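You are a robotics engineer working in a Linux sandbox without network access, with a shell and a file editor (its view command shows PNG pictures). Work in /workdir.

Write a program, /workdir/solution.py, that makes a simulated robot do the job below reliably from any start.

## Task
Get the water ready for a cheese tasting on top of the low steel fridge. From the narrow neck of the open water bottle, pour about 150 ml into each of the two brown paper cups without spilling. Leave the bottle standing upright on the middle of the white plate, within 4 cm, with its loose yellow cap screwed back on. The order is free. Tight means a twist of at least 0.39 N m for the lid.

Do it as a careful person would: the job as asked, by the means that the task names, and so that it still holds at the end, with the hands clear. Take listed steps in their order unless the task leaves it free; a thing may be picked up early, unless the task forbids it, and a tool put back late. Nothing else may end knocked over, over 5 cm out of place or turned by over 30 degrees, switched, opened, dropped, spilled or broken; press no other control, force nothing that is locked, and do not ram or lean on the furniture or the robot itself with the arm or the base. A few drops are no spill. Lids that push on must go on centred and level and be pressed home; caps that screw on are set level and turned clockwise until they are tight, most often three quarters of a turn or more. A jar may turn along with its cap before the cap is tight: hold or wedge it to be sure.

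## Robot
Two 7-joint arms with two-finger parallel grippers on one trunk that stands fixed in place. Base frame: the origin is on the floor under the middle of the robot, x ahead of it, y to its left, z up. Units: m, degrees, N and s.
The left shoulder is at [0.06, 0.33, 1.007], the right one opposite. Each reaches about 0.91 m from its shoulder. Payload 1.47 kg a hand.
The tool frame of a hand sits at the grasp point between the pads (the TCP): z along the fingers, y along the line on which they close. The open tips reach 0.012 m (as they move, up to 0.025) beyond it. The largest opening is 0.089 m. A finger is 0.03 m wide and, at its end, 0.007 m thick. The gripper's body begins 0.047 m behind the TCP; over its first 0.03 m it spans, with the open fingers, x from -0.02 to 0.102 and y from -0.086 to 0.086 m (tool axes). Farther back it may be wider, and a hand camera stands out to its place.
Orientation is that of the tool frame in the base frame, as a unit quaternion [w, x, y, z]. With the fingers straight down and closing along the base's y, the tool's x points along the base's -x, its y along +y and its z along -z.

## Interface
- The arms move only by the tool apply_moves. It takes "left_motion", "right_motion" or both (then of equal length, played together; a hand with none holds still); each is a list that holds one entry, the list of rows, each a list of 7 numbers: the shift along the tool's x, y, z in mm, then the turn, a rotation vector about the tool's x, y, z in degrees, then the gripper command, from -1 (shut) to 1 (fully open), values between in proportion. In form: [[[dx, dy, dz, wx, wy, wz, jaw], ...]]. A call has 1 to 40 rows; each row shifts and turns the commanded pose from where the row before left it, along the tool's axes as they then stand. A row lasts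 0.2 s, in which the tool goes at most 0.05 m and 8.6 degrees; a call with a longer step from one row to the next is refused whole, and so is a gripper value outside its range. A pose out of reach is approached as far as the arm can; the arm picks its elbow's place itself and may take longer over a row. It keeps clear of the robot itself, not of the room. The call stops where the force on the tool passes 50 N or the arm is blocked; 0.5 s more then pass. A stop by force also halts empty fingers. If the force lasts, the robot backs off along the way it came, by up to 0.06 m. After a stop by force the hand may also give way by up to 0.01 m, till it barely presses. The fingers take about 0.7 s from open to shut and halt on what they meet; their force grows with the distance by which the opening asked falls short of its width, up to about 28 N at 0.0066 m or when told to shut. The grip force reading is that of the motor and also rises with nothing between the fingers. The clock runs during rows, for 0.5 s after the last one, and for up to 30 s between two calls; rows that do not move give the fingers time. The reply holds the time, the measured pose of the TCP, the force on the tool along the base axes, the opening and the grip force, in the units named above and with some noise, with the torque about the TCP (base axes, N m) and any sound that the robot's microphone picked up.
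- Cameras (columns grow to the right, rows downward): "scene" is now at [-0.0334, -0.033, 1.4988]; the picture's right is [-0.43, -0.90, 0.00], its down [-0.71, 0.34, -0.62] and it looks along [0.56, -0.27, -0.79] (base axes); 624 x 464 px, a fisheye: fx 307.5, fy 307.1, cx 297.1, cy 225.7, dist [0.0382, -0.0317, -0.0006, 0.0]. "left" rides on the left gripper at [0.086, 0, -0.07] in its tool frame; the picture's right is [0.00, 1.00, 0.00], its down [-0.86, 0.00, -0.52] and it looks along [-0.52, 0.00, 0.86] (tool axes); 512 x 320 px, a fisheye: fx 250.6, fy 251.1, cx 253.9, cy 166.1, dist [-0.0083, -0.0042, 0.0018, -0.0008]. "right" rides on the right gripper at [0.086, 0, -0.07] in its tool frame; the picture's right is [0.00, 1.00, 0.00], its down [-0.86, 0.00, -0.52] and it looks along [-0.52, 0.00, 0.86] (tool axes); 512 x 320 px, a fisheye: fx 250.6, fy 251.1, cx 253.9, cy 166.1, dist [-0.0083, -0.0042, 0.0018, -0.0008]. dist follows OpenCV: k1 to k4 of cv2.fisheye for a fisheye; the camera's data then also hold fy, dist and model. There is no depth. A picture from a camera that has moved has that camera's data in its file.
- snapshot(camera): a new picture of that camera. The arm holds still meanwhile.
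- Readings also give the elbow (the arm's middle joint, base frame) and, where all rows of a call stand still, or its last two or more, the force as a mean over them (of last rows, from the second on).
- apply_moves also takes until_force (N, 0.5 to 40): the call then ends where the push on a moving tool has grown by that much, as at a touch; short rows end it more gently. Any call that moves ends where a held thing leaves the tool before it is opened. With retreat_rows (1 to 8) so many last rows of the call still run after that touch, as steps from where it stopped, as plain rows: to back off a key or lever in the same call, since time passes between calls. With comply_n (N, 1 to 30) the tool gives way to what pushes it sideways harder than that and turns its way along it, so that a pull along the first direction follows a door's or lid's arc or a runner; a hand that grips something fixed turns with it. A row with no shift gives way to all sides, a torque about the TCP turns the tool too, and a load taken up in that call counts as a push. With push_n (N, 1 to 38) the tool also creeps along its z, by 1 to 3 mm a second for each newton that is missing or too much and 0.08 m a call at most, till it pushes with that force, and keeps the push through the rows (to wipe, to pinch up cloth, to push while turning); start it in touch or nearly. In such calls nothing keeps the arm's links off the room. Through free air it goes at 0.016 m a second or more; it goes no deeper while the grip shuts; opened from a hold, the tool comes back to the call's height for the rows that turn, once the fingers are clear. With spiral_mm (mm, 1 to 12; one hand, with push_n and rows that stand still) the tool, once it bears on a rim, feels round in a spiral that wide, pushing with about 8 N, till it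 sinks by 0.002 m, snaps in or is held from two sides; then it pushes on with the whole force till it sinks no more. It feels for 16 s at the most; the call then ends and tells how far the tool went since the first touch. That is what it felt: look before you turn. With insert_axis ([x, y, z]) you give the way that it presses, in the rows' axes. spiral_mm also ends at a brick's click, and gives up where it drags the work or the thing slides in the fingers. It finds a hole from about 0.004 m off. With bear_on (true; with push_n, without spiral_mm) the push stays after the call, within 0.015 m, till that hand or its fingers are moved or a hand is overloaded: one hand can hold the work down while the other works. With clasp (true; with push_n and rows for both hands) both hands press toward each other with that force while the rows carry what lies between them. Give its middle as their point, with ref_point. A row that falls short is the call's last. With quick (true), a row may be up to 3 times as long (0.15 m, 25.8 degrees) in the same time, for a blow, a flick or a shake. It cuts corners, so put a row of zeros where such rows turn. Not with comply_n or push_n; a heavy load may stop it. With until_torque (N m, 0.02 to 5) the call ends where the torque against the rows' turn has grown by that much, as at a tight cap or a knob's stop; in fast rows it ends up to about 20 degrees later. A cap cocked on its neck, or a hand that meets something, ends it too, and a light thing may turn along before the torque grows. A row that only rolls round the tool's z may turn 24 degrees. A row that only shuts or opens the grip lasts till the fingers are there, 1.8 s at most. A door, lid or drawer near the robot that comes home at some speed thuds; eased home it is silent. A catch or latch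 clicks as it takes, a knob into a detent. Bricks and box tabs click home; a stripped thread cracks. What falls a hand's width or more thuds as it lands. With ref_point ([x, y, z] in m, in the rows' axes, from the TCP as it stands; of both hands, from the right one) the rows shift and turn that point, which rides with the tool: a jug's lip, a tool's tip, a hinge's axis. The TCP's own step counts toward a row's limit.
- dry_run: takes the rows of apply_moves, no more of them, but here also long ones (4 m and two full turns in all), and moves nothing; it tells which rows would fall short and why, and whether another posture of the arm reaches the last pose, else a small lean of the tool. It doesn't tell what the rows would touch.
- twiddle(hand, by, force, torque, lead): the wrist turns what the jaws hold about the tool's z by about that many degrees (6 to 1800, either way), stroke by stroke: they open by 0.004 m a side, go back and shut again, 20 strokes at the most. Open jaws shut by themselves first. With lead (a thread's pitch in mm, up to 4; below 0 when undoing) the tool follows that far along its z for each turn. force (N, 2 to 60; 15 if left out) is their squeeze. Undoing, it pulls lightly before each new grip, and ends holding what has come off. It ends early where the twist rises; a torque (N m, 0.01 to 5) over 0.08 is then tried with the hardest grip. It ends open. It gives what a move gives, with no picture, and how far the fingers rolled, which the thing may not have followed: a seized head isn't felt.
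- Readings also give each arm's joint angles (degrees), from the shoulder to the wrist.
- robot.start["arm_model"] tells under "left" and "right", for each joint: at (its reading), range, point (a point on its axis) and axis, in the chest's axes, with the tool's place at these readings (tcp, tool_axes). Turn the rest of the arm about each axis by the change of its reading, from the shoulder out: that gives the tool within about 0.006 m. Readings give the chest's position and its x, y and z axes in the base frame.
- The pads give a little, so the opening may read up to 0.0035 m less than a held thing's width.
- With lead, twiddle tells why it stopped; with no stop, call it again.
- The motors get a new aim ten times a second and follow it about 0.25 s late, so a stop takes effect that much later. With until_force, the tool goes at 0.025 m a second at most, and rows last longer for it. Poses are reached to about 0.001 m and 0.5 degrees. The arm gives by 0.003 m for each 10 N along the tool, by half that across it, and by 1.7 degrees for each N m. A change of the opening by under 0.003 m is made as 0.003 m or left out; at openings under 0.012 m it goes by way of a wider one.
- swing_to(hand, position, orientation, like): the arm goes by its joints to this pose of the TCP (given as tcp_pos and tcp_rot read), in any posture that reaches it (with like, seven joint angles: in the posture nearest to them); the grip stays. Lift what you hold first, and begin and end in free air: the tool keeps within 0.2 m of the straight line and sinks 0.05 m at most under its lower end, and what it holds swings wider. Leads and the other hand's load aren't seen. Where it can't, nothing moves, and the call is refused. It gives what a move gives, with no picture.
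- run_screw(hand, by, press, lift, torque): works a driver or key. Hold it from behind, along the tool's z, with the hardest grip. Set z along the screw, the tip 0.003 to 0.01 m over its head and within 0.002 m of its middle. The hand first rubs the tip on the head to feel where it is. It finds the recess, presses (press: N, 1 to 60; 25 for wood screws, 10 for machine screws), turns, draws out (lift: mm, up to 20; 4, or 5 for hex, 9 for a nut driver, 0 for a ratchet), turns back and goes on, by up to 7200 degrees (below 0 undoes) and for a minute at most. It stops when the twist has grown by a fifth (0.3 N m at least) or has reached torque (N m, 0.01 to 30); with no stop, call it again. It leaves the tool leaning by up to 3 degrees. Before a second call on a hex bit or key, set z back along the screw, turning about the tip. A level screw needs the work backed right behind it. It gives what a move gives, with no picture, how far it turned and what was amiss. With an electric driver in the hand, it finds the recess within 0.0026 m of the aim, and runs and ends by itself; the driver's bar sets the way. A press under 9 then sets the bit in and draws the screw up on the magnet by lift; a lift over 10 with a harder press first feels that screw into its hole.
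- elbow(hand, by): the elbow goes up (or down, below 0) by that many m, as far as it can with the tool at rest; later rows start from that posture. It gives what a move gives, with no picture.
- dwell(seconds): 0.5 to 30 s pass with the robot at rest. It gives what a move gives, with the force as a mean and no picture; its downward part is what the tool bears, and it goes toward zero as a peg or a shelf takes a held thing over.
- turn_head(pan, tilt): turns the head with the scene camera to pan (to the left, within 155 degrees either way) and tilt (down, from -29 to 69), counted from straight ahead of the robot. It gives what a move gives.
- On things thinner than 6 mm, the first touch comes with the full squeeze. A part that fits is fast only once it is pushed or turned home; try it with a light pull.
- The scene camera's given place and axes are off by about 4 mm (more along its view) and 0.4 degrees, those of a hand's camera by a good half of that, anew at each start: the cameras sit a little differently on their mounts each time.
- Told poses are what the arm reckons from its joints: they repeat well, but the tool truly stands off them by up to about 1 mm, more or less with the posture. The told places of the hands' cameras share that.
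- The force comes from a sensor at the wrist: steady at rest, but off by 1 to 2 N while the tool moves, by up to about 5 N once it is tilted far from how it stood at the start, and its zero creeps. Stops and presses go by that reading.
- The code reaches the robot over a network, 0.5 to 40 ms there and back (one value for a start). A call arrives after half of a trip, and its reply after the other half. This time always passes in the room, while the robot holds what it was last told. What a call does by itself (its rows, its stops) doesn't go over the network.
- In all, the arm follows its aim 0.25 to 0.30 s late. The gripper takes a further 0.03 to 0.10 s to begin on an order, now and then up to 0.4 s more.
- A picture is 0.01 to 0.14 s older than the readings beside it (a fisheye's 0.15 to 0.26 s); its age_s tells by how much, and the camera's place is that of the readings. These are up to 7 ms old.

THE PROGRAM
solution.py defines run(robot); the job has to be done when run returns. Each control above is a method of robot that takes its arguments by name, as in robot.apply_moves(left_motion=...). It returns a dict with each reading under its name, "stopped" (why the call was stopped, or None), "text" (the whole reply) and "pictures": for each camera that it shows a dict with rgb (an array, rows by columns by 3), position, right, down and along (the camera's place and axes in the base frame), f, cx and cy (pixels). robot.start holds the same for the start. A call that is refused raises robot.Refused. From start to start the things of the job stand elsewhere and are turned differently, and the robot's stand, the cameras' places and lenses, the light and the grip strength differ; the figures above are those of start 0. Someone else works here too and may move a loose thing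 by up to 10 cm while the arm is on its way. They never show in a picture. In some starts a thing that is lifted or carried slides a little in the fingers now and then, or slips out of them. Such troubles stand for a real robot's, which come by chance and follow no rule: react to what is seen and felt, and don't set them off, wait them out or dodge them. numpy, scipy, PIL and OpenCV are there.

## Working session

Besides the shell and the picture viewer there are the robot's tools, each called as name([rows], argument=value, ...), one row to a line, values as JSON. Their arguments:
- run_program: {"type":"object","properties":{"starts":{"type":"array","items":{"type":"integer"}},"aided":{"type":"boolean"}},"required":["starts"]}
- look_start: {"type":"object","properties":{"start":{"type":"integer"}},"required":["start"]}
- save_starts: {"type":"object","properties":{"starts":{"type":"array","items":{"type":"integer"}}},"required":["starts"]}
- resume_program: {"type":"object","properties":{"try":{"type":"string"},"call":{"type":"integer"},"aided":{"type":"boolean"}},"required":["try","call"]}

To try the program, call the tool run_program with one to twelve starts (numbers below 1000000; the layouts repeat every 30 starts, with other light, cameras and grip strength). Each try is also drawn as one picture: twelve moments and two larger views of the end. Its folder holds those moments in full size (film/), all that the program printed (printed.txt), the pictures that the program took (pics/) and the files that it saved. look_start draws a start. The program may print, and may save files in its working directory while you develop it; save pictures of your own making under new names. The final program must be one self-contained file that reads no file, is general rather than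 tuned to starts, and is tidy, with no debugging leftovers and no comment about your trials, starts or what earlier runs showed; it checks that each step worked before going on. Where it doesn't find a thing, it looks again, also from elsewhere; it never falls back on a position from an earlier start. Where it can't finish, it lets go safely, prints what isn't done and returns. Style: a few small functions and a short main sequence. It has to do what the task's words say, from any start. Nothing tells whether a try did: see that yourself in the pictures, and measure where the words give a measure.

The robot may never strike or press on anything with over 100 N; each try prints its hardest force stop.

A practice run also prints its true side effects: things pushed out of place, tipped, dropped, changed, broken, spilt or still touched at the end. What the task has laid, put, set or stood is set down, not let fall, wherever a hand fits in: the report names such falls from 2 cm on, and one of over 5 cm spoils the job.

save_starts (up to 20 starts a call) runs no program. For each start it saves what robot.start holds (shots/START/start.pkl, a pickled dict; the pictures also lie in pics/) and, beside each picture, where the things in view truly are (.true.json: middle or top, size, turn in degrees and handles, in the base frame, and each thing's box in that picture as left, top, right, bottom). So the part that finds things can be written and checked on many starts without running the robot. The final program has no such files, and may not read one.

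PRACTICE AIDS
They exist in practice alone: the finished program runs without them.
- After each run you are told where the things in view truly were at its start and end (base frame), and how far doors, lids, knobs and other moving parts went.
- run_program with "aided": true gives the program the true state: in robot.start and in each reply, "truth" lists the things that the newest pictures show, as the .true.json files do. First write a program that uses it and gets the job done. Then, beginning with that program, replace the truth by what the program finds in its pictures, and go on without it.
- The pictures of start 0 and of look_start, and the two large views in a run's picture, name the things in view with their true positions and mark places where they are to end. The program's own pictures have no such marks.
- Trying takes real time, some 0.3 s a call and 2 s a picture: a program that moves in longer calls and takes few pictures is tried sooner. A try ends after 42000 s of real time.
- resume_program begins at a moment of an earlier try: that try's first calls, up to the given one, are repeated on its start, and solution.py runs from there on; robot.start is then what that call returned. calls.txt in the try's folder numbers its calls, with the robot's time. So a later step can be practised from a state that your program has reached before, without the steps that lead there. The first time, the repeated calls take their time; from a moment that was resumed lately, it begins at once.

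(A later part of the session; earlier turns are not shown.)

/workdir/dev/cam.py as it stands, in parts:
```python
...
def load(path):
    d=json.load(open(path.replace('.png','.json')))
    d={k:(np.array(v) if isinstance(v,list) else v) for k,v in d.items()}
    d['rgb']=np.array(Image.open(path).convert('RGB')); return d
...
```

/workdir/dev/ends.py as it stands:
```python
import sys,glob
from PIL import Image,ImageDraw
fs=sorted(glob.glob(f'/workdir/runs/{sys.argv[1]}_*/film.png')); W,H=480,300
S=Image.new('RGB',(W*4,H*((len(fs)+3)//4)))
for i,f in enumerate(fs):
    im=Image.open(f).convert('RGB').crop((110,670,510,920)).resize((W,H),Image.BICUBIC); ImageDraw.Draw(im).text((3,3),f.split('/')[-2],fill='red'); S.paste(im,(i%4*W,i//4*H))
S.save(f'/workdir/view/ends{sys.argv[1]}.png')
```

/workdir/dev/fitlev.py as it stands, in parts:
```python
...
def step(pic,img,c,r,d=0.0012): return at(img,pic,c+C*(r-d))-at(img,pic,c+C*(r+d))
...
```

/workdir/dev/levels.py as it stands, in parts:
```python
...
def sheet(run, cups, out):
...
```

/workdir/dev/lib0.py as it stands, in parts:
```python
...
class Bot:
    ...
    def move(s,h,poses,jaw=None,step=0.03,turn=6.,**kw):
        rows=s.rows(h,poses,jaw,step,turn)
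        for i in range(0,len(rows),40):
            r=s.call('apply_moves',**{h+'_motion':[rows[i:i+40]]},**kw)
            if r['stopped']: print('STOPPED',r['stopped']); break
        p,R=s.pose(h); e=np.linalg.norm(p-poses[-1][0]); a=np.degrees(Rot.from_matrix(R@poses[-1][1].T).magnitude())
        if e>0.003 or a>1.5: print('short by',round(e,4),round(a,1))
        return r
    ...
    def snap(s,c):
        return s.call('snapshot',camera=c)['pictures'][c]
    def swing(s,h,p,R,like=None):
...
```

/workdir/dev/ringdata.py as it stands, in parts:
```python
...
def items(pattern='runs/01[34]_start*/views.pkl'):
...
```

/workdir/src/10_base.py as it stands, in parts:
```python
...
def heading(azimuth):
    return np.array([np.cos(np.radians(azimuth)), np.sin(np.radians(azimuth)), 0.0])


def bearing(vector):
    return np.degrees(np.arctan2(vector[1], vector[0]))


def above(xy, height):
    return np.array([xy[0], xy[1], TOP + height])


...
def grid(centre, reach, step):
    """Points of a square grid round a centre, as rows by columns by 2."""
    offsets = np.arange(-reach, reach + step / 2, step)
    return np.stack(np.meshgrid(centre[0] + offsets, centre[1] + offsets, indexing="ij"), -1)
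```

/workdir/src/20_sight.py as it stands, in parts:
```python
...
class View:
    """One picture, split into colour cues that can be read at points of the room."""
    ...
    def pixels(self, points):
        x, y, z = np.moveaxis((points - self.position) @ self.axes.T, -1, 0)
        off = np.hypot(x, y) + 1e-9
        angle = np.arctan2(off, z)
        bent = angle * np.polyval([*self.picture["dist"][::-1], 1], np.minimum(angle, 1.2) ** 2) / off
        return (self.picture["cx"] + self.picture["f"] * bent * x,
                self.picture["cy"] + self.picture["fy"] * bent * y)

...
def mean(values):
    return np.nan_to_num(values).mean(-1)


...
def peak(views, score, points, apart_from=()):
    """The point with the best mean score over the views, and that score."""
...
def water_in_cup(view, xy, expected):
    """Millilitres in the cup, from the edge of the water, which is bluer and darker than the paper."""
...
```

View /workdir/view/ends029.png

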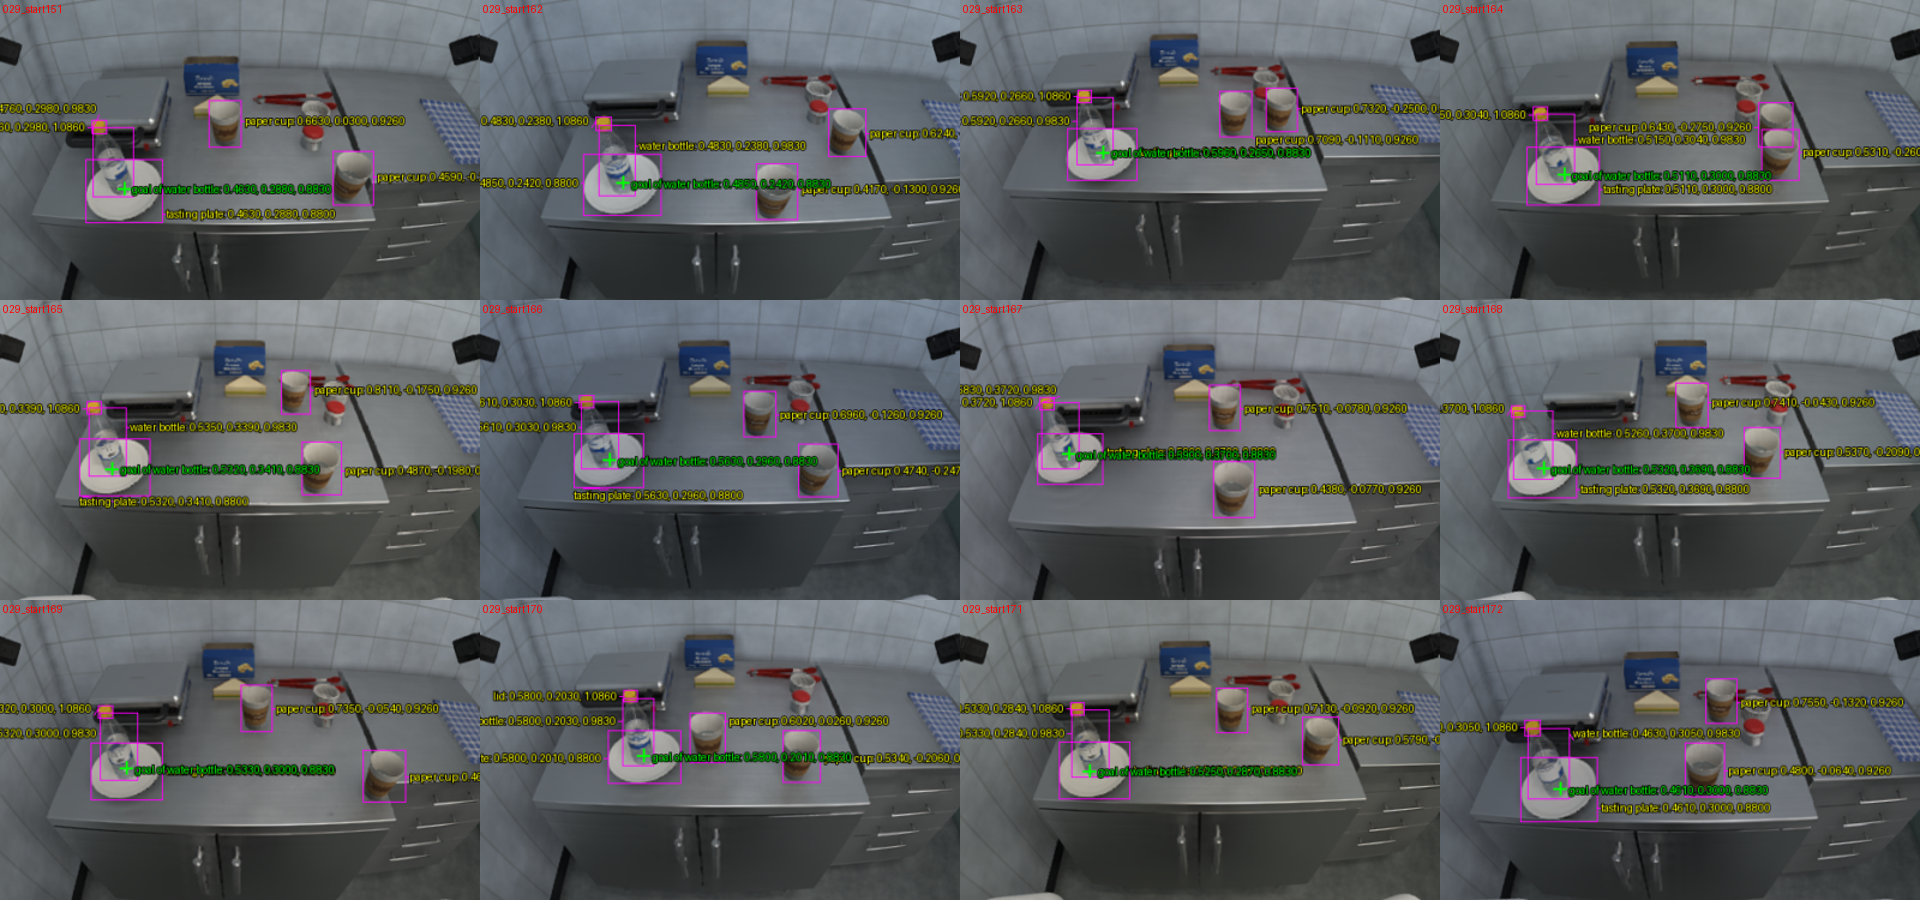

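run_program(starts=[173,174,175,176,177,178,179,180,181,182,183,184], aided=false)

```text
start 173: the program ran to its end; ended at 290 s after 133 calls; force stops 0; side effects: none; picture: runs/030_start173/film.png
truly, at the start (base frame, m): water bottle middle [0.503, 0.077, 0.976], turned -81.0 degrees; paper cup middle [0.728, 0.161, 0.926], turned -123.0 degrees; paper cup middle [0.472, -0.176, 0.926], turned 171.0 degrees; tasting plate middle [0.545, 0.389, 0.88], turned 27.0 degrees
truly, at the end (base frame, m): water bottle middle [0.546, 0.397, 0.983], turned -61.0 degrees; paper cup middle [0.728, 0.161, 0.926], turned -123.0 degrees; paper cup middle [0.472, -0.176, 0.926], turned 171.0 degrees; tasting plate middle [0.545, 0.389, 0.88], turned 27.0 degrees; lid middle [0.546, 0.397, 1.086], turned -34.0 degrees
truly, parts that move: dial turns from 0 (shut) to 355 (open) degrees: 0 at the start, 0 to 0 on the way, 0 at the end; sandwich press switch turns from -7 (shut) to 7 (open) degrees: -7 at the start, -7 to -7 on the way, -7 at the end; sandwich press lid turns from 0 (shut) to 100 (open) degrees: -0 at the start, -0 to -0 on the way, -0 at the end
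Done: 147 ml in the first cup, 145 ml in the second cup

start 174: the program ran to its end; ended at 288 s after 132 calls; force stops 0; side effects: none; picture: runs/030_start174/film.png
truly, at the start (base frame, m): water bottle middle [0.472, 0.148, 0.976], turned -82.0 degrees; paper cup middle [0.562, -0.035, 0.926], turned 111.0 degrees; paper cup middle [0.623, -0.342, 0.926], turned -79.0 degrees; tasting plate middle [0.534, 0.319, 0.88], turned 9.0 degrees
truly, at the end (base frame, m): water bottle middle [0.532, 0.317, 0.983], turned -87.0 degrees; paper cup middle [0.562, -0.035, 0.926], turned 111.0 degrees; paper cup middle [0.623, -0.342, 0.926], turned -79.0 degrees; tasting plate middle [0.534, 0.319, 0.88], turned 9.0 degrees; lid middle [0.532, 0.317, 1.086], turned -13.0 degrees
truly, parts that move: sandwich press switch turns from -7 (shut) to 7 (open) degrees: -7 at the start, -7 to -7 on the way, -7 at the end; dial turns from 0 (shut) to 355 (open) degrees: 0 at the start, 0 to 0 on the way, 0 at the end; sandwich press lid turns from 0 (shut) to 100 (open) degrees: -0 at the start, -0 to -0 on the way, -0 at the end
Done: 160 ml in the first cup, 145 ml in the second cup

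start 175: the program ran to its end; ended at 291 s after 133 calls; force stops 0; side effects: none; picture: runs/030_start175/film.png
truly, at the start (base frame, m): water bottle middle [0.485, 0.099, 0.976], turned 85.0 degrees; paper cup middle [0.684, -0.028, 0.926], turned 48.0 degrees; paper cup middle [0.509, -0.147, 0.926], turned -170.0 degrees; tasting plate middle [0.526, 0.309, 0.88], turned 95.0 degrees
truly, at the end (base frame, m): water bottle middle [0.532, 0.308, 0.983], turned 91.0 degrees; paper cup middle [0.684, -0.028, 0.926], turned 48.0 degrees; paper cup middle [0.509, -0.147, 0.926], turned -170.0 degrees; tasting plate middle [0.526, 0.309, 0.88], turned 95.0 degrees; lid middle [0.532, 0.308, 1.086], turned 35.0 degrees
truly, parts that move: sandwich press switch turns from -7 (shut) to 7 (open) degrees: -7 at the start, -7 to -7 on the way, -7 at the end; sandwich press lid turns from 0 (shut) to 100 (open) degrees: -0 at the start, -0 to -0 on the way, -0 at the end; dial turns from 0 (shut) to 355 (open) degrees: 0 at the start, 0 to 0 on the way, 0 at the end
Done: 150 ml in the first cup, 152 ml in the second cup

start 176: the program ran to its end; ended at 399 s after 205 calls; force stops 0; side effects: none; picture: runs/030_start176/film.png
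truly, at the start (base frame, m): water bottle middle [0.425, 0.034, 0.976], turned 172.0 degrees; paper cup middle [0.585, -0.372, 0.926], turned 59.0 degrees; paper cup middle [0.431, -0.303, 0.926], turned 23.0 degrees; tasting plate middle [0.538, 0.229, 0.88], turned 87.0 degrees; lid middle [0.66, 0.02, 0.876], turned -90.0 degrees
truly, at the end (base frame, m): water bottle middle [0.537, 0.227, 0.983], turned 139.0 degrees; paper cup middle [0.585, -0.372, 0.926], turned 59.0 degrees; paper cup middle [0.431, -0.303, 0.926], turned 23.0 degrees; tasting plate middle [0.538, 0.229, 0.88], turned 87.0 degrees; lid middle [0.537, 0.227, 1.086], turned 97.0 degrees
truly, parts that move: sandwich press switch turns from -7 (shut) to 7 (open) degrees: -7 at the start, -7 to -7 on the way, -7 at the end; dial turns from 0 (shut) to 355 (open) degrees: 0 at the start, 0 to 0 on the way, 0 at the end; top supply cabinet drawer slides from 0 (shut) to 445 (open) mm: 0 at the start, 0 to 0 on the way, 0 at the end; sandwich press lid turns from 0 (shut) to 100 (open) degrees: -0 at the start, -0 to -0 on the way, -0 at the end; left stock fridge door turns from 0 (shut) to 105 (open) degrees: 0 at the start, 0 to 0 on the way, 0 at the end; right stock fridge door turns from 0 (shut) to 105 (open) degrees: 0 at the start, 0 to 0 on the way, 0 at the end
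Starting afresh: the left arm did not get to its place.
Done: 156 ml in the first cup, 147 ml in the second cup

start 177: the program ran to its end; ended at 293 s after 136 calls; force stops 0; side effects: none; picture: runs/030_start177/film.png
truly, at the start (base frame, m): water bottle middle [0.501, -0.085, 0.976], turned 43.0 degrees; paper cup middle [0.843, -0.182, 0.926], turned 93.0 degrees; paper cup middle [0.702, -0.107, 0.926], turned 54.0 degrees; tasting plate middle [0.539, 0.343, 0.88], turned -174.0 degrees
truly, at the end (base frame, m): water bottle middle [0.54, 0.349, 0.983], turned 31.0 degrees; paper cup middle [0.843, -0.182, 0.926], turned 93.0 degrees; paper cup middle [0.702, -0.107, 0.926], turned 54.0 degrees; tasting plate middle [0.539, 0.343, 0.88], turned -174.0 degrees; lid middle [0.54, 0.349, 1.086], turned 3.0 degrees
truly, parts that move: dial turns from 0 (shut) to 355 (open) degrees: 0 at the start, 0 to 0 on the way, 0 at the end; sandwich press switch turns from -7 (shut) to 7 (open) degrees: -7 at the start, -7 to -7 on the way, -7 at the end; right stock fridge door turns from 0 (shut) to 105 (open) degrees: 0 at the start, 0 to 0 on the way, 0 at the end; sandwich press lid turns from 0 (shut) to 100 (open) degrees: -0 at the start, -0 to -0 on the way, -0 at the end
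Done: 152 ml in the first cup, 149 ml in the second cup

start 178: the program ran to its end; ended at 281 s after 131 calls; force stops 0; side effects: none; picture: runs/030_start178/film.png
truly, at the start (base frame, m): water bottle middle [0.496, -0.189, 0.976], turned -20.0 degrees; paper cup middle [0.622, -0.14, 0.926], turned 105.0 degrees; paper cup middle [0.526, -0.36, 0.926], turned 103.0 degrees; tasting plate middle [0.484, 0.309, 0.88], turned 114.0 degrees
truly, at the end (base frame, m): water bottle middle [0.482, 0.305, 0.983], turned -1.0 degrees; paper cup middle [0.622, -0.14, 0.926], turned 105.0 degrees; paper cup middle [0.526, -0.36, 0.926], turned 103.0 degrees; tasting plate middle [0.484, 0.309, 0.88], turned 114.0 degrees; lid middle [0.482, 0.305, 1.086], turned 4.0 degrees
truly, parts that move: sandwich press switch turns from -7 (shut) to 7 (open) degrees: -7 at the start, -7 to -7 on the way, -7 at the end; sandwich press lid turns from 0 (shut) to 100 (open) degrees: -0 at the start, -0 to -0 on the way, -0 at the end; dial turns from 0 (shut) to 355 (open) degrees: 0 at the start, 0 to 0 on the way, 0 at the end; right stock fridge door turns from 0 (shut) to 105 (open) degrees: 0 at the start, 0 to 0 on the way, 0 at the end
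Done: 152 ml in the first cup, 143 ml in the second cup

start 179: the program ran to its end; ended at 441 s after 236 calls; force stops 0; side effects: none; picture: runs/030_start179/film.png
truly, at the start (base frame, m): water bottle middle [0.806, 0.078, 0.976], turned -15.0 degrees; paper cup middle [0.842, -0.044, 0.926], turned -35.0 degrees; paper cup middle [0.556, -0.268, 0.926], turned 151.0 degrees; tasting plate middle [0.539, 0.383, 0.88], turned 130.0 degrees
truly, at the end (base frame, m): water bottle middle [0.529, 0.388, 0.983], turned 33.0 degrees; paper cup middle [0.842, -0.044, 0.926], turned -35.0 degrees; paper cup middle [0.556, -0.268, 0.926], turned 151.0 degrees; tasting plate middle [0.539, 0.383, 0.88], turned 130.0 degrees; lid middle [0.529, 0.388, 1.086], turned -48.0 degrees
truly, parts that move: dial turns from 0 (shut) to 355 (open) degrees: 0 at the start, 0 to 0 on the way, 0 at the end; sandwich press lid turns from 0 (shut) to 100 (open) degrees: -0 at the start, -0 to -0 on the way, -0 at the end; sandwich press switch turns from -7 (shut) to 7 (open) degrees: -7 at the start, -7 to -7 on the way, -7 at the end; right stock fridge door turns from 0 (shut) to 105 (open) degrees: 0 at the start, 0 to 0 on the way, 0 at the end; left stock fridge door turns from 0 (shut) to 105 (open) degrees: 0 at the start, 0 to 0 on the way, 0 at the end
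Starting afresh: the left arm did not get to its place.
Starting afresh: the left arm did not get to its place.
Done: 142 ml in the first cup, 145 ml in the second cup

start 180: the program ran to its end; ended at 278 s after 131 calls; force stops 0; side effects: none; picture: runs/030_start180/film.png
truly, at the start (base frame, m): water bottle middle [0.837, 0.019, 0.976], turned 166.0 degrees; paper cup middle [0.649, -0.131, 0.926], turned 106.0 degrees; paper cup middle [0.581, -0.381, 0.926], turned 124.0 degrees; tasting plate middle [0.528, 0.202, 0.88], turned 163.0 degrees
truly, at the end (base frame, m): water bottle middle [0.533, 0.205, 0.983], turned -157.0 degrees; paper cup middle [0.649, -0.131, 0.926], turned 106.0 degrees; paper cup middle [0.581, -0.381, 0.926], turned 124.0 degrees; tasting plate middle [0.528, 0.202, 0.88], turned 163.0 degrees; lid middle [0.533, 0.205, 1.086], turned -14.0 degrees
truly, parts that move: sandwich press lid turns from 0 (shut) to 100 (open) degrees: -0 at the start, -0 to -0 on the way, -0 at the end; dial turns from 0 (shut) to 355 (open) degrees: 0 at the start, 0 to 0 on the way, 0 at the end; sandwich press switch turns from -7 (shut) to 7 (open) degrees: -7 at the start, -7 to -7 on the way, -7 at the end; left stock fridge door turns from 0 (shut) to 105 (open) degrees: 0 at the start, 0 to 0 on the way, 0 at the end
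Done: 147 ml in the first cup, 154 ml in the second cup

start 181: the program ran to its end; ended at 344 s after 171 calls; force stops 0; side effects: none; picture: runs/030_start181/film.png
truly, at the start (base frame, m): water bottle middle [0.522, 0.086, 0.976], turned -18.0 degrees; paper cup middle [0.663, 0.03, 0.926], turned -153.0 degrees; paper cup middle [0.459, -0.28, 0.926], turned -147.0 degrees; tasting plate middle [0.463, 0.288, 0.88], turned 163.0 degrees
truly, at the end (base frame, m): water bottle middle [0.465, 0.285, 0.983], turned -22.0 degrees; paper cup middle [0.663, 0.03, 0.926], turned -153.0 degrees; paper cup middle [0.459, -0.28, 0.926], turned -147.0 degrees; tasting plate middle [0.463, 0.288, 0.88], turned 163.0 degrees; lid middle [0.465, 0.285, 1.086], turned 0.0 degrees
truly, parts that move: sandwich press switch turns from -7 (shut) to 7 (open) degrees: -7 at the start, -7 to -7 on the way, -7 at the end; sandwich press lid turns from 0 (shut) to 100 (open) degrees: -0 at the start, -0 to -0 on the way, -0 at the end; dial turns from 0 (shut) to 355 (open) degrees: 0 at the start, 0 to 0 on the way, 0 at the end; left stock fridge door turns from 0 (shut) to 105 (open) degrees: 0 at the start, 0 to 0 on the way, 0 at the end; right stock fridge door turns from 0 (shut) to 105 (open) degrees: 0 at the start, 0 to 0 on the way, 0 at the end
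Done: 158 ml in the first cup, 150 ml in the second cup

start 182: the program ran to its end; ended at 366 s after 194 calls; force stops 0; side effects: none; picture: runs/030_start182/film.png
truly, at the start (base frame, m): water bottle middle [0.522, 0.099, 0.976], turned -75.0 degrees; paper cup middle [0.843, 0.045, 0.926], turned -9.0 degrees; paper cup middle [0.543, -0.026, 0.926], turned -88.0 degrees; tasting plate middle [0.572, 0.407, 0.88], turned -143.0 degrees
truly, at the end (base frame, m): water bottle middle [0.575, 0.402, 0.983], turned 13.0 degrees; paper cup middle [0.843, 0.045, 0.926], turned -9.0 degrees; paper cup middle [0.543, -0.026, 0.926], turned -88.0 degrees; tasting plate middle [0.572, 0.407, 0.88], turned -143.0 degrees; lid middle [0.575, 0.402, 1.086], turned 129.0 degrees
truly, parts that move: dial turns from 0 (shut) to 355 (open) degrees: 0 at the start, 0 to 0 on the way, 0 at the end; sandwich press switch turns from -7 (shut) to 7 (open) degrees: -7 at the start, -7 to -7 on the way, -7 at the end; sandwich press lid turns from 0 (shut) to 100 (open) degrees: -0 at the start, -0 to -0 on the way, -0 at the end
Done: 142 ml in the first cup, 143 ml in the second cup

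start 183: the program ran to its end; ended at 281 s after 132 calls; force stops 0; side effects: none; picture: runs/030_start183/film.png
truly, at the start (base frame, m): water bottle middle [0.504, -0.033, 0.976], turned 97.0 degrees; paper cup middle [0.669, -0.113, 0.926], turned 71.0 degrees; paper cup middle [0.515, -0.175, 0.926], turned 176.0 degrees; tasting plate middle [0.523, 0.328, 0.88], turned -139.0 degrees
truly, at the end (base frame, m): water bottle middle [0.523, 0.329, 0.983], turned 121.0 degrees; paper cup middle [0.669, -0.113, 0.926], turned 71.0 degrees; paper cup middle [0.515, -0.175, 0.926], turned 176.0 degrees; tasting plate middle [0.523, 0.328, 0.88], turned -139.0 degrees; lid middle [0.523, 0.329, 1.086], turned -6.0 degrees
truly, parts that move: sandwich press switch turns from -7 (shut) to 7 (open) degrees: -7 at the start, -7 to -7 on the way, -7 at the end; dial turns from 0 (shut) to 355 (open) degrees: 0 at the start, 0 to 0 on the way, 0 at the end; sandwich press lid turns from 0 (shut) to 100 (open) degrees: -0 at the start, -0 to -0 on the way, -0 at the end; left stock fridge door turns from 0 (shut) to 105 (open) degrees: 0 at the start, 0 to 0 on the way, 0 at the end
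Done: 156 ml in the first cup, 142 ml in the second cup

start 184: the program ran to its end; ended at 439 s after 221 calls; force stops 0; side effects: none; picture: runs/030_start184/film.png
truly, at the start (base frame, m): water bottle middle [0.474, 0.03, 0.976], turned 27.0 degrees; paper cup middle [0.691, -0.044, 0.926], turned 35.0 degrees; paper cup middle [0.479, -0.124, 0.926], turned -31.0 degrees; tasting plate middle [0.548, 0.316, 0.88], turned -27.0 degrees
truly, at the end (base frame, m): water bottle middle [0.551, 0.322, 0.983], turned 66.0 degrees; paper cup middle [0.691, -0.044, 0.926], turned 35.0 degrees; paper cup middle [0.479, -0.124, 0.926], turned -31.0 degrees; tasting plate middle [0.548, 0.316, 0.88], turned -27.0 degrees; lid middle [0.551, 0.322, 1.086], turned -109.0 degrees
truly, parts that move: dial turns from 0 (shut) to 355 (open) degrees: 0 at the start, 0 to 0 on the way, 0 at the end; sandwich press switch turns from -7 (shut) to 7 (open) degrees: -7 at the start, -7 to -7 on the way, -7 at the end; sandwich press lid turns from 0 (shut) to 100 (open) degrees: -0 at the start, -0 to -0 on the way, -0 at the end
Starting afresh: the bottle slid in the hand.
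Done: 174 ml in the first cup, 150 ml in the second cup
```

```bash
cd /workdir && python3 - <<'E'
import sys; sys.path.insert(0,'dev')
from levels import *
sheet('030',{173:[(.728,.161),(.472,-.176)],174:[(.562,-.035),(.623,-.342)],175:[(.684,-.028),(.509,-.147)],176:[(.585,-.372),(.431,-.303)],177:[(.843,-.182),(.702,-.107)],178:[(.622,-.14),(.526,-.36)],179:[(.842,-.044),(.556,-.268)],180:[(.649,-.131),(.581,-.381)],181:[(.663,.03),(.459,-.28)],182:[(.843,.045),(.543,-.026)],183:[(.669,-.113),(.515,-.175)],184:[(.691,-.044),(.479,-.124)]},'/workdir/view/levels030.png')
for f in sorted(glob.glob('runs/030_start184/pics/*_right.json')):
    j=json.load(open(f)); p=np.array(j['position'])
    for c in ((.691,-.044),(.479,-.124)):
        if abs(p[2]-1.2)<0.006 and abs(np.linalg.norm(p[:2]-c)-0.07)<0.012:
            j['rgb']=np.array(Image.open(f[:-5]+'.png').convert('RGB')); v=S.View(j); xy=S.peak([v],S.rim_score,S.grid(c,0.006,0.0003))[0]
            print(f[-14:],c,p.round(3),[round(S.water_in_cup(v,xy,e)) for e in (50,105,150)])
E
python3 dev/ends.py 030
sed -n '36,135p' runs/030_start184/calls.txt | sed 's/apply_moves/mv/;s/snapshot/snap/' | paste - - - - - -; echo; sed -n '78,150p' runs/030_start176/calls.txt | sed 's/apply_moves/mv/;s/snapshot/snap/'| paste - - - - - -;echo; sed -n '78,190p' runs/030_start179/calls.txt | sed 's/apply_moves/mv/;s/snapshot/snap/'| paste - - - - - -
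```

```text
083_right.json (0.479, -0.124) [ 0.435 -0.172  1.2  ] [59, 63, 77]
090_right.json (0.479, -0.124) [ 0.434 -0.18   1.2  ] [107, 109, 109]
095_right.json (0.479, -0.124) [ 0.434 -0.178  1.2  ] [149, 149, 150]
103_right.json (0.691, -0.044) [ 0.67  -0.106  1.2  ] [15, 37, 93]
110_right.json (0.691, -0.044) [ 0.672 -0.11   1.2  ] [9, 53, 66]
118_right.json (0.691, -0.044) [ 0.62 -0.06  1.2 ] [57, 66, 102]
124_right.json (0.691, -0.044) [ 0.622 -0.06   1.2  ] [171, 174, 176]
36 52.3 s snap	37 57.2 s dry_run	38 60.4 s mv	39 60.4 s snap	40 60.6 s snap	41 60.6 s snap
42 60.7 s snap	43 62.8 s mv	44 66.7 s mv	45 67.9 s mv	46 70.1 s mv	47 70.1 s dry_run
48 72.3 s mv	49 72.9 s dry_run	50 74.7 s mv	51 78.8 s mv	52 78.9 s snap	53 82.9 s mv
54 83.0 s snap	55 87.4 s mv	56 88.9 s dwell	57 90.6 s mv	58 90.7 s snap	59 92.2 s mv
60 92.2 s snap	61 94.1 s mv	62 94.1 s snap	63 104.2 s dry_run	64 108.7 s mv	65 108.8 s snap
66 111.8 s mv	67 111.8 s snap	68 115.0 s mv	69 123.6 s mv	70 130.0 s mv	71 132.9 s mv
72 133.0 s snap	73 136.3 s mv	74 144.1 s mv	75 147.1 s mv	76 147.1 s snap	77 149.9 s mv
78 149.9 s snap	79 160.1 s dry_run	80 163.3 s mv	81 163.3 s snap	82 166.2 s mv	83 166.3 s snap
84 168.8 s mv	85 177.4 s mv	86 183.6 s mv	87 185.8 s mv	88 185.8 s snap	89 188.2 s mv
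90 188.2 s snap	91 198.6 s dry_run	92 200.8 s mv	93 200.8 s snap	94 203.3 s mv	95 203.3 s snap
96 206.5 s mv	97 215.1 s mv	98 218.1 s mv	99 221.0 s mv	100 221.1 s snap	101 223.4 s mv
102 227.5 s dry_run	103 229.3 s mv	104 229.3 s snap	105 231.4 s mv	106 235.7 s mv	107 236.9 s mv
108 239.1 s mv	109 239.1 s dry_run	110 242.4 s mv	111 242.5 s dry_run	112 243.4 s mv	113 243.5 s dry_run
114 244.5 s mv	115 246.1 s mv	116 246.1 s snap	117 247.7 s mv	118 247.7 s snap	119 249.9 s mv
120 250.0 s snap	121 251.6 s mv	122 251.6 s snap	123 253.4 s mv	124 253.4 s snap	125 255.6 s mv
126 255.6 s snap	127 255.7 s snap	128 259.3 s dry_run	129 260.0 s dry_run	130 263.2 s mv	131 264.7 s mv
132 264.8 s snap	133 269.5 s mv	134 269.5 s snap	135 269.6 s snap		

78 180.3 s mv	79 181.5 s mv	80 183.7 s mv	81 187.3 s swing_to	82 187.9 s dry_run	83 191.1 s mv
84 192.7 s mv	85 192.8 s snap	86 197.4 s mv	87 197.4 s snap	88 197.6 s snap	89 199.8 s mv
90 201.5 s mv	91 204.6 s mv	92 205.6 s mv	93 207.0 s mv	94 207.1 s dry_run	95 209.7 s mv
96 209.7 s dry_run	97 211.5 s mv	98 213.1 s mv	99 213.1 s snap	100 214.8 s mv	101 214.8 s snap
102 217.0 s mv	103 217.0 s snap	104 218.8 s mv	105 218.8 s snap	106 220.4 s mv	107 220.5 s snap
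108 222.7 s mv	109 222.7 s snap	110 222.8 s snap	111 225.9 s dry_run	112 226.5 s dry_run	113 229.1 s mv
114 230.7 s mv	115 230.7 s snap	116 235.4 s mv	117 235.4 s snap	118 235.5 s snap	119 237.7 s mv
120 238.7 s mv	121 243.7 s mv	122 248.5 s mv	123 251.2 s mv	124 254.4 s mv	125 256.0 s mv
126 257.0 s mv	127 262.2 s mv	128 264.8 s mv	129 265.8 s dry_run	130 269.4 s mv	131 271.1 s mv
132 275.8 s mv	133 276.8 s mv	134 279.6 s mv	135 279.7 s dry_run	136 283.3 s mv	137 283.3 s dry_run
138 284.3 s mv	139 284.3 s dry_run	140 286.1 s mv	141 287.7 s mv	142 287.8 s snap	143 289.4 s mv
144 289.4 s snap	145 291.6 s mv	146 291.7 s snap	147 293.3 s mv	148 293.3 s snap	149 294.9 s mv
150 295.0 s snap					

78 185.5 s mv	79 186.7 s mv	80 188.8 s mv	81 191.3 s swing_to	82 191.9 s dry_run	83 195.0 s mv
84 196.6 s mv	85 196.6 s snap	86 201.3 s mv	87 201.3 s snap	88 201.4 s snap	89 203.6 s mv
90 205.3 s mv	91 208.6 s mv	92 209.6 s mv	93 210.9 s mv	94 211.0 s dry_run	95 213.1 s mv
96 213.2 s dry_run	97 214.2 s mv	98 215.7 s mv	99 215.8 s snap	100 217.3 s mv	101 217.4 s snap
102 219.6 s mv	103 219.6 s snap	104 221.2 s mv	105 221.2 s snap	106 222.9 s mv	107 223.0 s snap
108 225.3 s mv	109 225.3 s snap	110 225.4 s snap	111 228.6 s dry_run	112 229.1 s dry_run	113 232.4 s mv
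114 234.1 s mv	115 234.1 s snap	116 238.7 s mv	117 238.8 s snap	118 238.9 s snap	119 241.1 s mv
120 242.8 s mv	121 247.0 s mv	122 248.2 s mv	123 249.5 s mv	124 249.6 s dry_run	125 251.5 s mv
126 251.6 s dry_run	127 252.5 s mv	128 254.1 s mv	129 254.1 s snap	130 255.7 s mv	131 255.8 s snap
132 257.9 s mv	133 258.0 s snap	134 259.6 s mv	135 259.6 s snap	136 261.2 s mv	137 261.2 s snap
138 263.4 s mv	139 263.4 s snap	140 263.5 s snap	141 266.6 s dry_run	142 267.1 s dry_run	143 269.7 s mv
144 271.2 s mv	145 271.3 s snap	146 275.9 s mv	147 276.0 s snap	148 276.1 s snap	149 278.2 s mv
150 280.1 s mv	151 285.1 s mv	152 289.8 s mv	153 292.5 s mv	154 295.7 s mv	155 297.4 s mv
156 299.3 s mv	157 304.5 s mv	158 307.1 s mv	159 308.4 s dry_run	160 313.0 s mv	161 314.7 s mv
162 318.8 s mv	163 319.7 s mv	164 322.5 s mv	165 322.5 s dry_run	166 326.3 s mv	167 326.3 s dry_run
168 327.3 s mv	169 327.3 s dry_run	170 328.3 s mv	171 329.8 s mv	172 329.9 s snap	173 331.5 s mv
174 331.5 s snap	175 333.8 s mv	176 333.9 s snap	177 335.4 s mv	178 335.5 s snap	179 337.1 s mv
180 337.1 s snap	181 339.3 s mv	182 339.3 s snap	183 339.4 s snap	184 342.7 s dry_run	185 343.2 s dry_run
186 345.4 s mv	187 347.0 s mv	188 347.0 s snap	189 351.6 s mv	190 351.6 s snap	
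```

View /workdir/view/levels030.png

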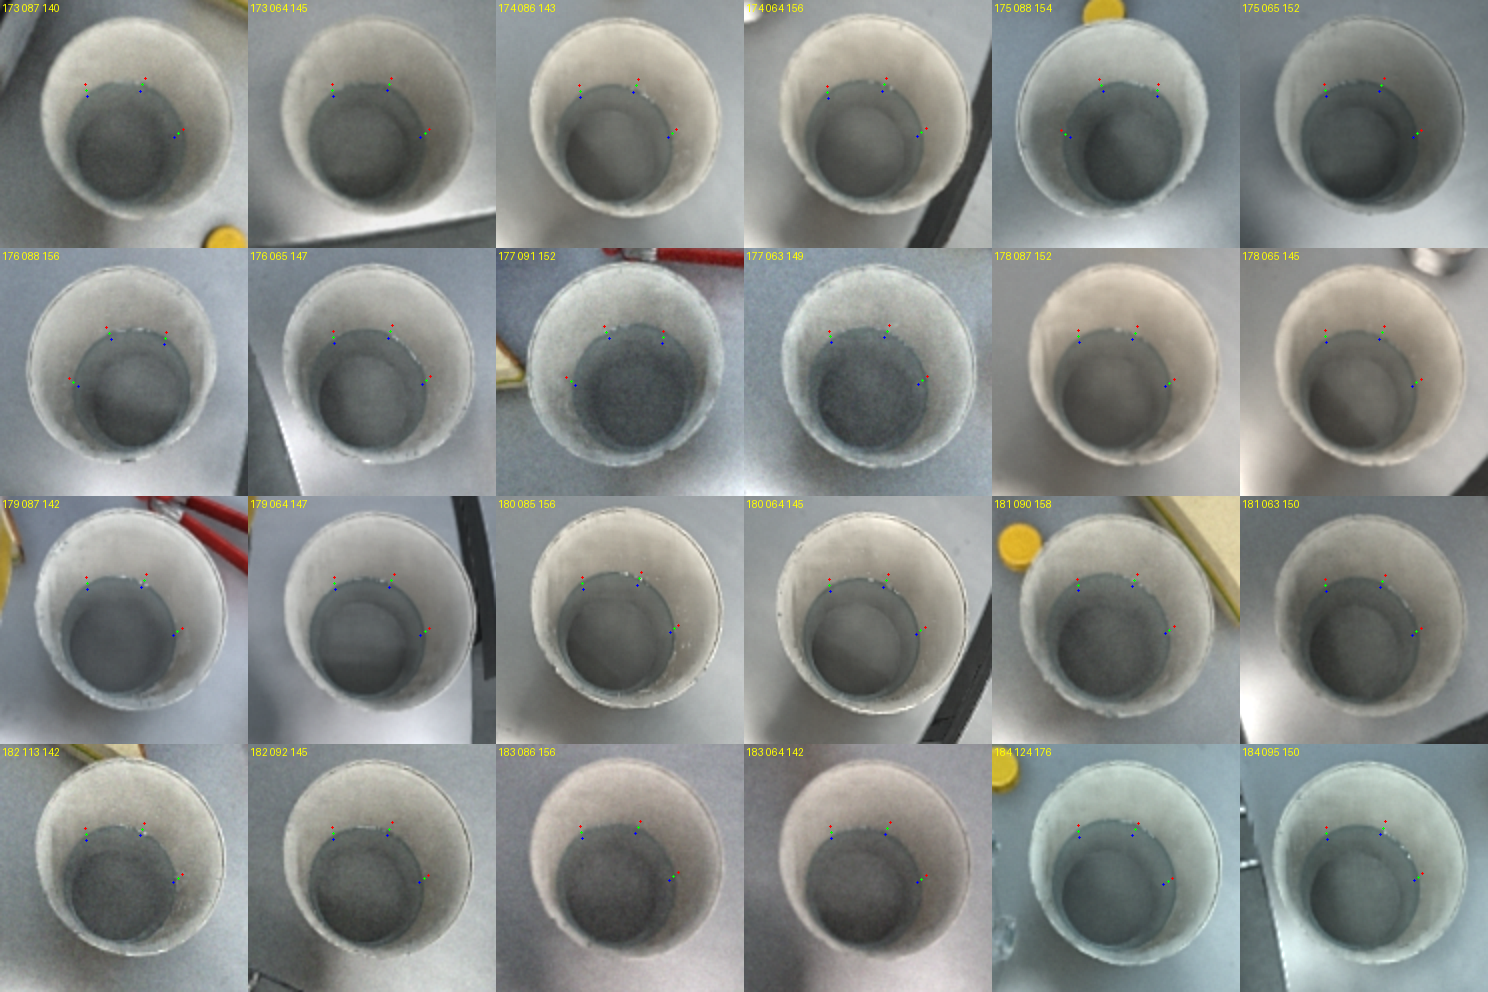

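```bash
cd /workdir && python3 - <<'E'
import sys; sys.path.insert(0,'dev')
from levels import *
ims=[];crops=[]
c=(.691,-.044)
for n in ('103','110','118','124'):
    f=f'runs/030_start184/pics/{n}_right.json'; j=json.load(open(f)); j['rgb']=np.array(Image.open(f[:-5]+'.png').convert('RGB')); v=S.View(j)
    xy,q=S.peak([v],S.rim_score,S.grid(c,0.006,0.0003)); print(n,xy,q)
    im=Image.fromarray(j['rgb']).resize((480,300)); ims.append(im)
    u0,v0=v.pixels(S.above(xy,0.08)); R=60;K=4
    im=Image.fromarray(j['rgb']).crop((int(u0)-R,int(v0)-R,int(u0)+R,int(v0)+R)).resize((480,480),Image.BICUBIC); d=ImageDraw.Draw(im)
    lv=np.arange(0.004,0.1,0.0005); r=0.0279+0.111*lv; vol=np.cumsum(np.pi*r**2*0.0005e6); toward=S.bearing(v.position[:2]-xy)
    for ml,col in ((60,'blue'),(105,'lime'),(150,'red')):
        k=np.abs(vol-ml).argmin()
        for ang in (90,135,180,225,270):
            u,w=v.pixels(S.above(xy,lv[k])+r[k]*S.heading(toward+ang)); x,y=(u+.5-int(u0)+R)*K,(w+.5-int(v0)+R)*K; d.ellipse((x-1.5,y-1.5,x+1.5,y+1.5),fill=col)
    d.text((3,3),n,fill='yellow'); crops.append(im)
Sh=Image.new('RGB',(1920,780))
for i in range(4): Sh.paste(ims[i],(i*480,0)); Sh.paste(crops[i],(i*480,300))
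Sh.save('view/a.png')
E
```

```text
103 [ 0.6895 -0.0431] 0.89050657
110 [ 0.6883 -0.0425] 0.9088114
118 [ 0.6895 -0.0416] 0.8060343
124 [ 0.6895 -0.0422] 0.79856783
```

View /workdir/view/a.png

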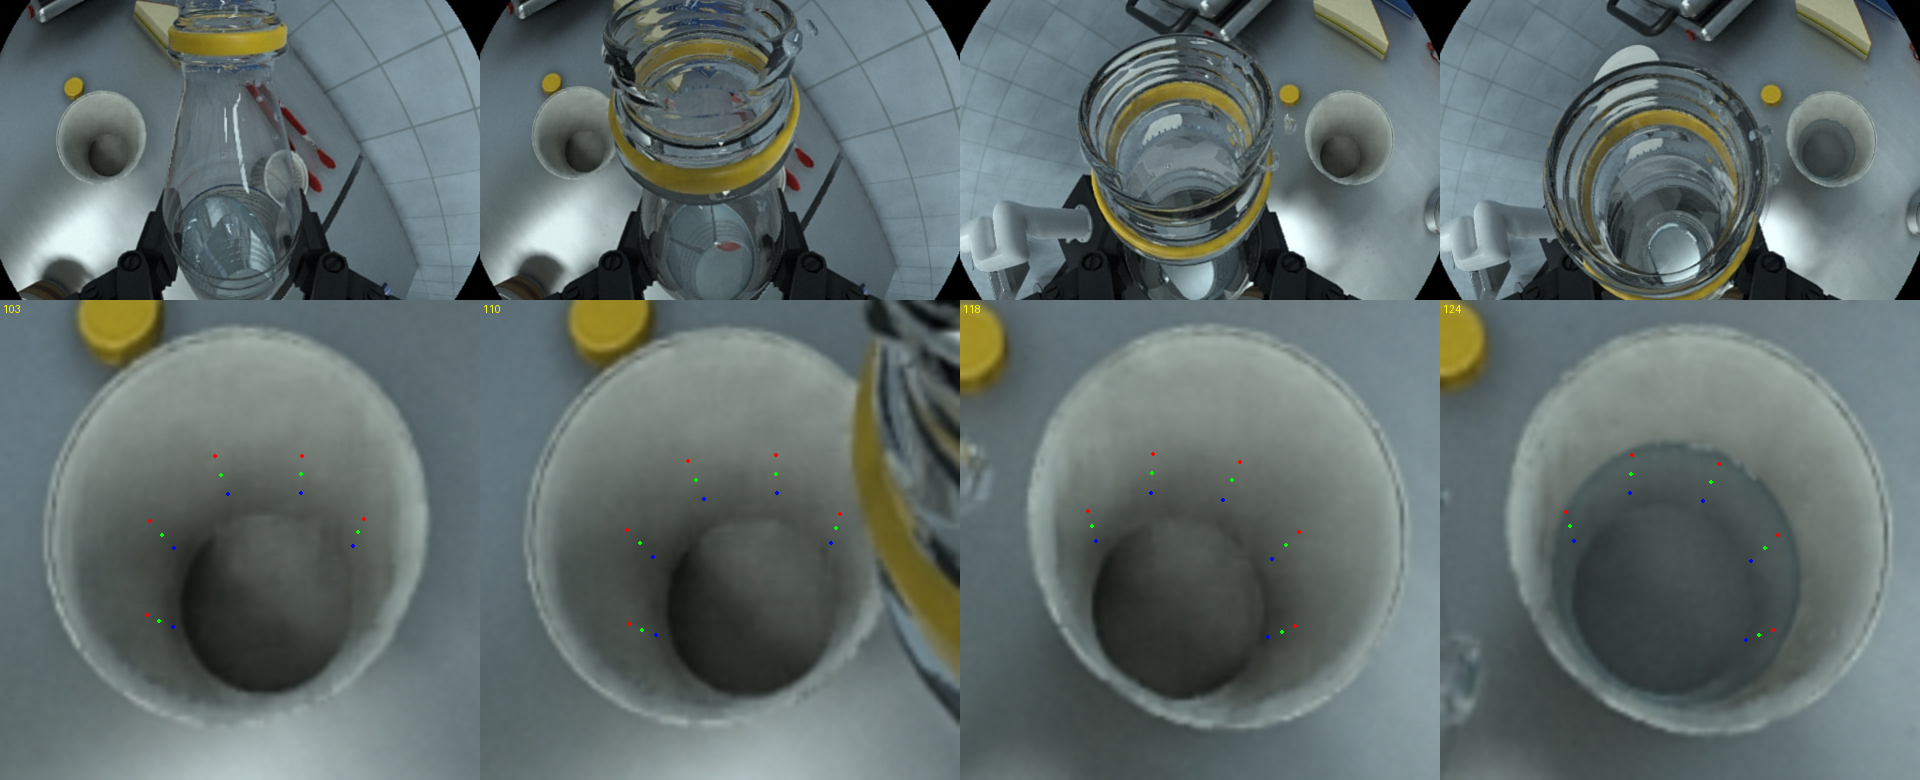

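```bash
cd /workdir && cat > dev/tempty.py <<'E'
import sys; sys.path.insert(0,'dev')
from st import *
rows=[]
def add(tag,j):
    p=np.array(j['position'])
    if abs(p[2]-1.2)>0.004 or abs(abs(j['right'][2])-0.46)>0.06: return
    if 'rgb' not in j: j['rgb']=np.array(Image.open(tag[:-5]+'.png').convert('RGB'))
    v=S.View(j); g=S.grid(p[:2],0.09,0.002); xy,q=S.peak([v],S.rim_score,g); xy,q=S.peak([v],S.rim_score,S.grid(xy,0.003,0.0003))
    if q<0.62: return
    levels=np.arange(0.004,0.1,0.0005)[:,None]; radii=0.0279+0.111*levels; vol=np.cumsum(np.pi*radii**2*0.0005e6)
    f=lambda cue:S.mean(np.clip(v.step(cue,xy,radii,levels,np.arange(50,311,4),0.0012),-.15,.15))
    rows.append((tag,vol,f(v.cool-0.5*v.light),f(v.cool)))
for f in sorted(glob.glob('runs/*/pics/*_right.json')): add(f,json.load(open(f)))
for f in sorted(glob.glob('runs/0[12]*/views.pkl')):
    if glob.glob(f[:-9]+'pics/0[3-9]*'): continue
    try: V=pickle.load(open(f,'rb'))
    except Exception: continue
    for v in V:
        if v[1]=='right': add(f'{f}:{v[0]}',v[3])
pickle.dump(rows,open('/tmp/empty.pkl','wb'))
print(len(rows))
E
timeout 550 python3 dev/tempty.py; python3 - <<'E'
import pickle,numpy as np,collections
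rows=pickle.load(open('/tmp/empty.pkl','rb')); by=collections.defaultdict(list)
for tag,vol,a,b in rows:
    k=a.argmax(); by[tag.split('/')[1]].append(f'{vol[k]:.0f}:{a[k]*1000:.0f}/{b[k]*1000:.0f}')
for k,v in by.items(): print(k,' '.join(v))
E
```

```text
341
030_start173 46:56/-2 85:121/51 145:127/51 15:75/-5 90:74/25 145:70/23
030_start174 41:44/-3 101:126/57 160:140/63 49:44/-3 109:125/53 143:113/49
030_start175 32:61/2 98:138/64 150:141/64 9:74/7 99:125/47 152:107/48
030_start176 30:51/0 80:125/50 147:107/50 29:58/-0 98:138/60 156:130/65
030_start177 85:56/-6 142:107/51 150:90/42 18:73/12 99:116/49 138:84/33 160:95/46
030_start178 47:41/-7 98:106/47 143:106/50 39:55/-9 109:103/46 154:123/53
030_start179 46:60/-2 111:137/60 145:131/61 49:66/-2 114:133/60 142:145/66
030_start180 34:59/-10 102:135/56 145:125/60 30:62/-9 109:105/49 154:145/63
030_start181 65:34/4 102:88/40 150:93/45 19:56/-3 88:91/36 150:131/59 158:83/35
030_start182 40:49/-5 82:129/62 143:136/65 22:78/-1 119:127/62 142:135/65
030_start183 36:57/-8 101:126/55 142:116/54 34:65/-5 106:123/54 156:116/56
030_start184 59:44/2 109:114/53 150:102/49 13:68/5 8:65/5 62:51/-2 176:86/42
013_start0 33:55/-6 91:139/62 128:145/62 142:137/59 37:68/-6 96:132/58 138:136/57
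013_start23 21:68/-8 109:130/61 136:129/58 43:50/-2 88:136/61 136:141/61
013_start4 33:87/-16
013_start7 29:65/-4 90:137/67 101:134/63 128:134/64 29:64/-3 91:141/63 102:139/67 133:142/68
014_start11 50:55/-6 49:60/-3 53:55/-6 46:57/-8 43:60/-3 39:61/-4 47:57/-5 43:62/-4
014_start2 26:72/-6 121:145/62 154:140/66 1:46/-13 101:127/58 138:135/60 156:146/63
014_start22 22:80/8 86:143/75 150:133/76 39:63/2 109:146/70 147:144/72
014_start23 6:67/-4 107:123/54 138:130/57 147:141/62 26:57/1 117:130/58 152:133/60
016_start20 32:53/-7 79:120/55 124:137/64 143:136/64 37:53/-2 102:133/55 135:134/62 150:138/63
016_start61 57:52/-3 94:136/60 109:93/42 154:79/35 52:33/1 77:81/38 138:107/48 150:88/41
016_start63 22:67/-10 90:133/54 135:137/63 150:131/61 54:43/-6 85:104/46 126:104/47 154:106/50
016_start70 23:62/-8 99:143/56 145:136/62 36:53/-11 90:135/53 128:136/52 154:132/54
016_start72 28:59/-8 57:125/54 114:137/62 142:141/64 33:53/-8 94:127/54 131:128/57 128:135/59 143:137/59
016_start77 22:68/-11 96:123/60 136:141/65 156:140/65 344:21/4 26:52/-8 77:121/57 122:127/56 337:25/5
016_start89 50:64/-8 88:92/38 129:82/30 152:84/35 47:52/-10 86:108/45 135:112/50 156:110/50
017_start7 33:57/-5 39:61/-4
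017_start81 32:63/-12 40:50/-9
018_start11 34:62/-6 62:39/0 41:57/-6 49:36/1 50:40/0 65:31/-0
018_start20 34:53/-3 39:54/-9 36:59/-5 32:50/-6 47:52/-3 32:51/-3
018_start62 13:84/0 14:82/0 18:76/-1 37:52/-2 34:54/-5 47:53/-4
018_start63 21:68/-19 5:59/-14 22:63/-20 28:61/-12 29:57/-11 30:60/-9
018_start68 68:58/-1 59:61/1 82:56/-5 44:37/4 90:35/1 41:31/7
018_start7 25:67/-3 32:58/-5 34:62/-5 34:61/-3 36:61/-3 34:57/-7
018_start72 34:56/-7 30:55/-6 29:51/-7 30:51/-10 29:52/-8 32:52/-5
018_start81 32:62/-12 29:66/-10 29:63/-11 40:49/-9 30:50/-12 37:51/-9
019_start105 13:81/1 93:120/54 143:130/56 344:42/-8 114:117/49 150:129/54
019_start106 46:65/3 119:95/41 145:90/43 36:71/2 111:136/62 149:135/61
019_start109 26:73/3 86:89/40 143:111/56 33:60/3 111:132/57 112:139/64 145:116/53
019_start110 34:60/-15 114:143/63 143:122/58 33:51/-13 117:136/56 142:133/59
019_start112 19:90/10 86:132/61 140:146/71 22:49/-1 106:117/49 150:120/49
019_start114 26:64/-6 96:127/57 147:141/65 30:53/-6 107:129/56 154:139/61
021_start132 30:69/1 91:138/66 149:144/74 17:83/-0 107:130/56 154:134/59
021_start133 30:57/3 98:140/67 160:147/72 26:63/0 121:141/72 149:147/75
021_start138 10:84/3 82:133/56 145:142/65 37:56/-1 98:142/59 171:144/65
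021_start141 39:62/-9 101:125/54 143:122/55 39:49/-3 104:111/45 147:99/45
021_start143 10:83/-24 82:109/49 147:123/51 54:37/0 98:117/46 156:110/48
021_start145 9:71/-11 74:130/51 136:137/56 136:136/59 152:142/60 37:53/-7 116:142/58 149:143/64
021_start146 6:74/12 91:100/47 138:82/37 156:89/39 335:31/-6 99:103/45 150:102/47
021_start148 26:60/-17 112:135/61 149:143/59 34:44/-8 117:128/52 149:139/58
021_start149 14:92/-5 112:141/63 147:146/68 30:55/2 102:141/72 147:147/70
024_start134 46:43/2 102:107/48 152:104/52 160:90/54 111:133/58 156:84/46
024_start147 28:75/-3 88:126/56 152:138/64 32:72/3 131:82/33 131:88/40 154:81/38
```

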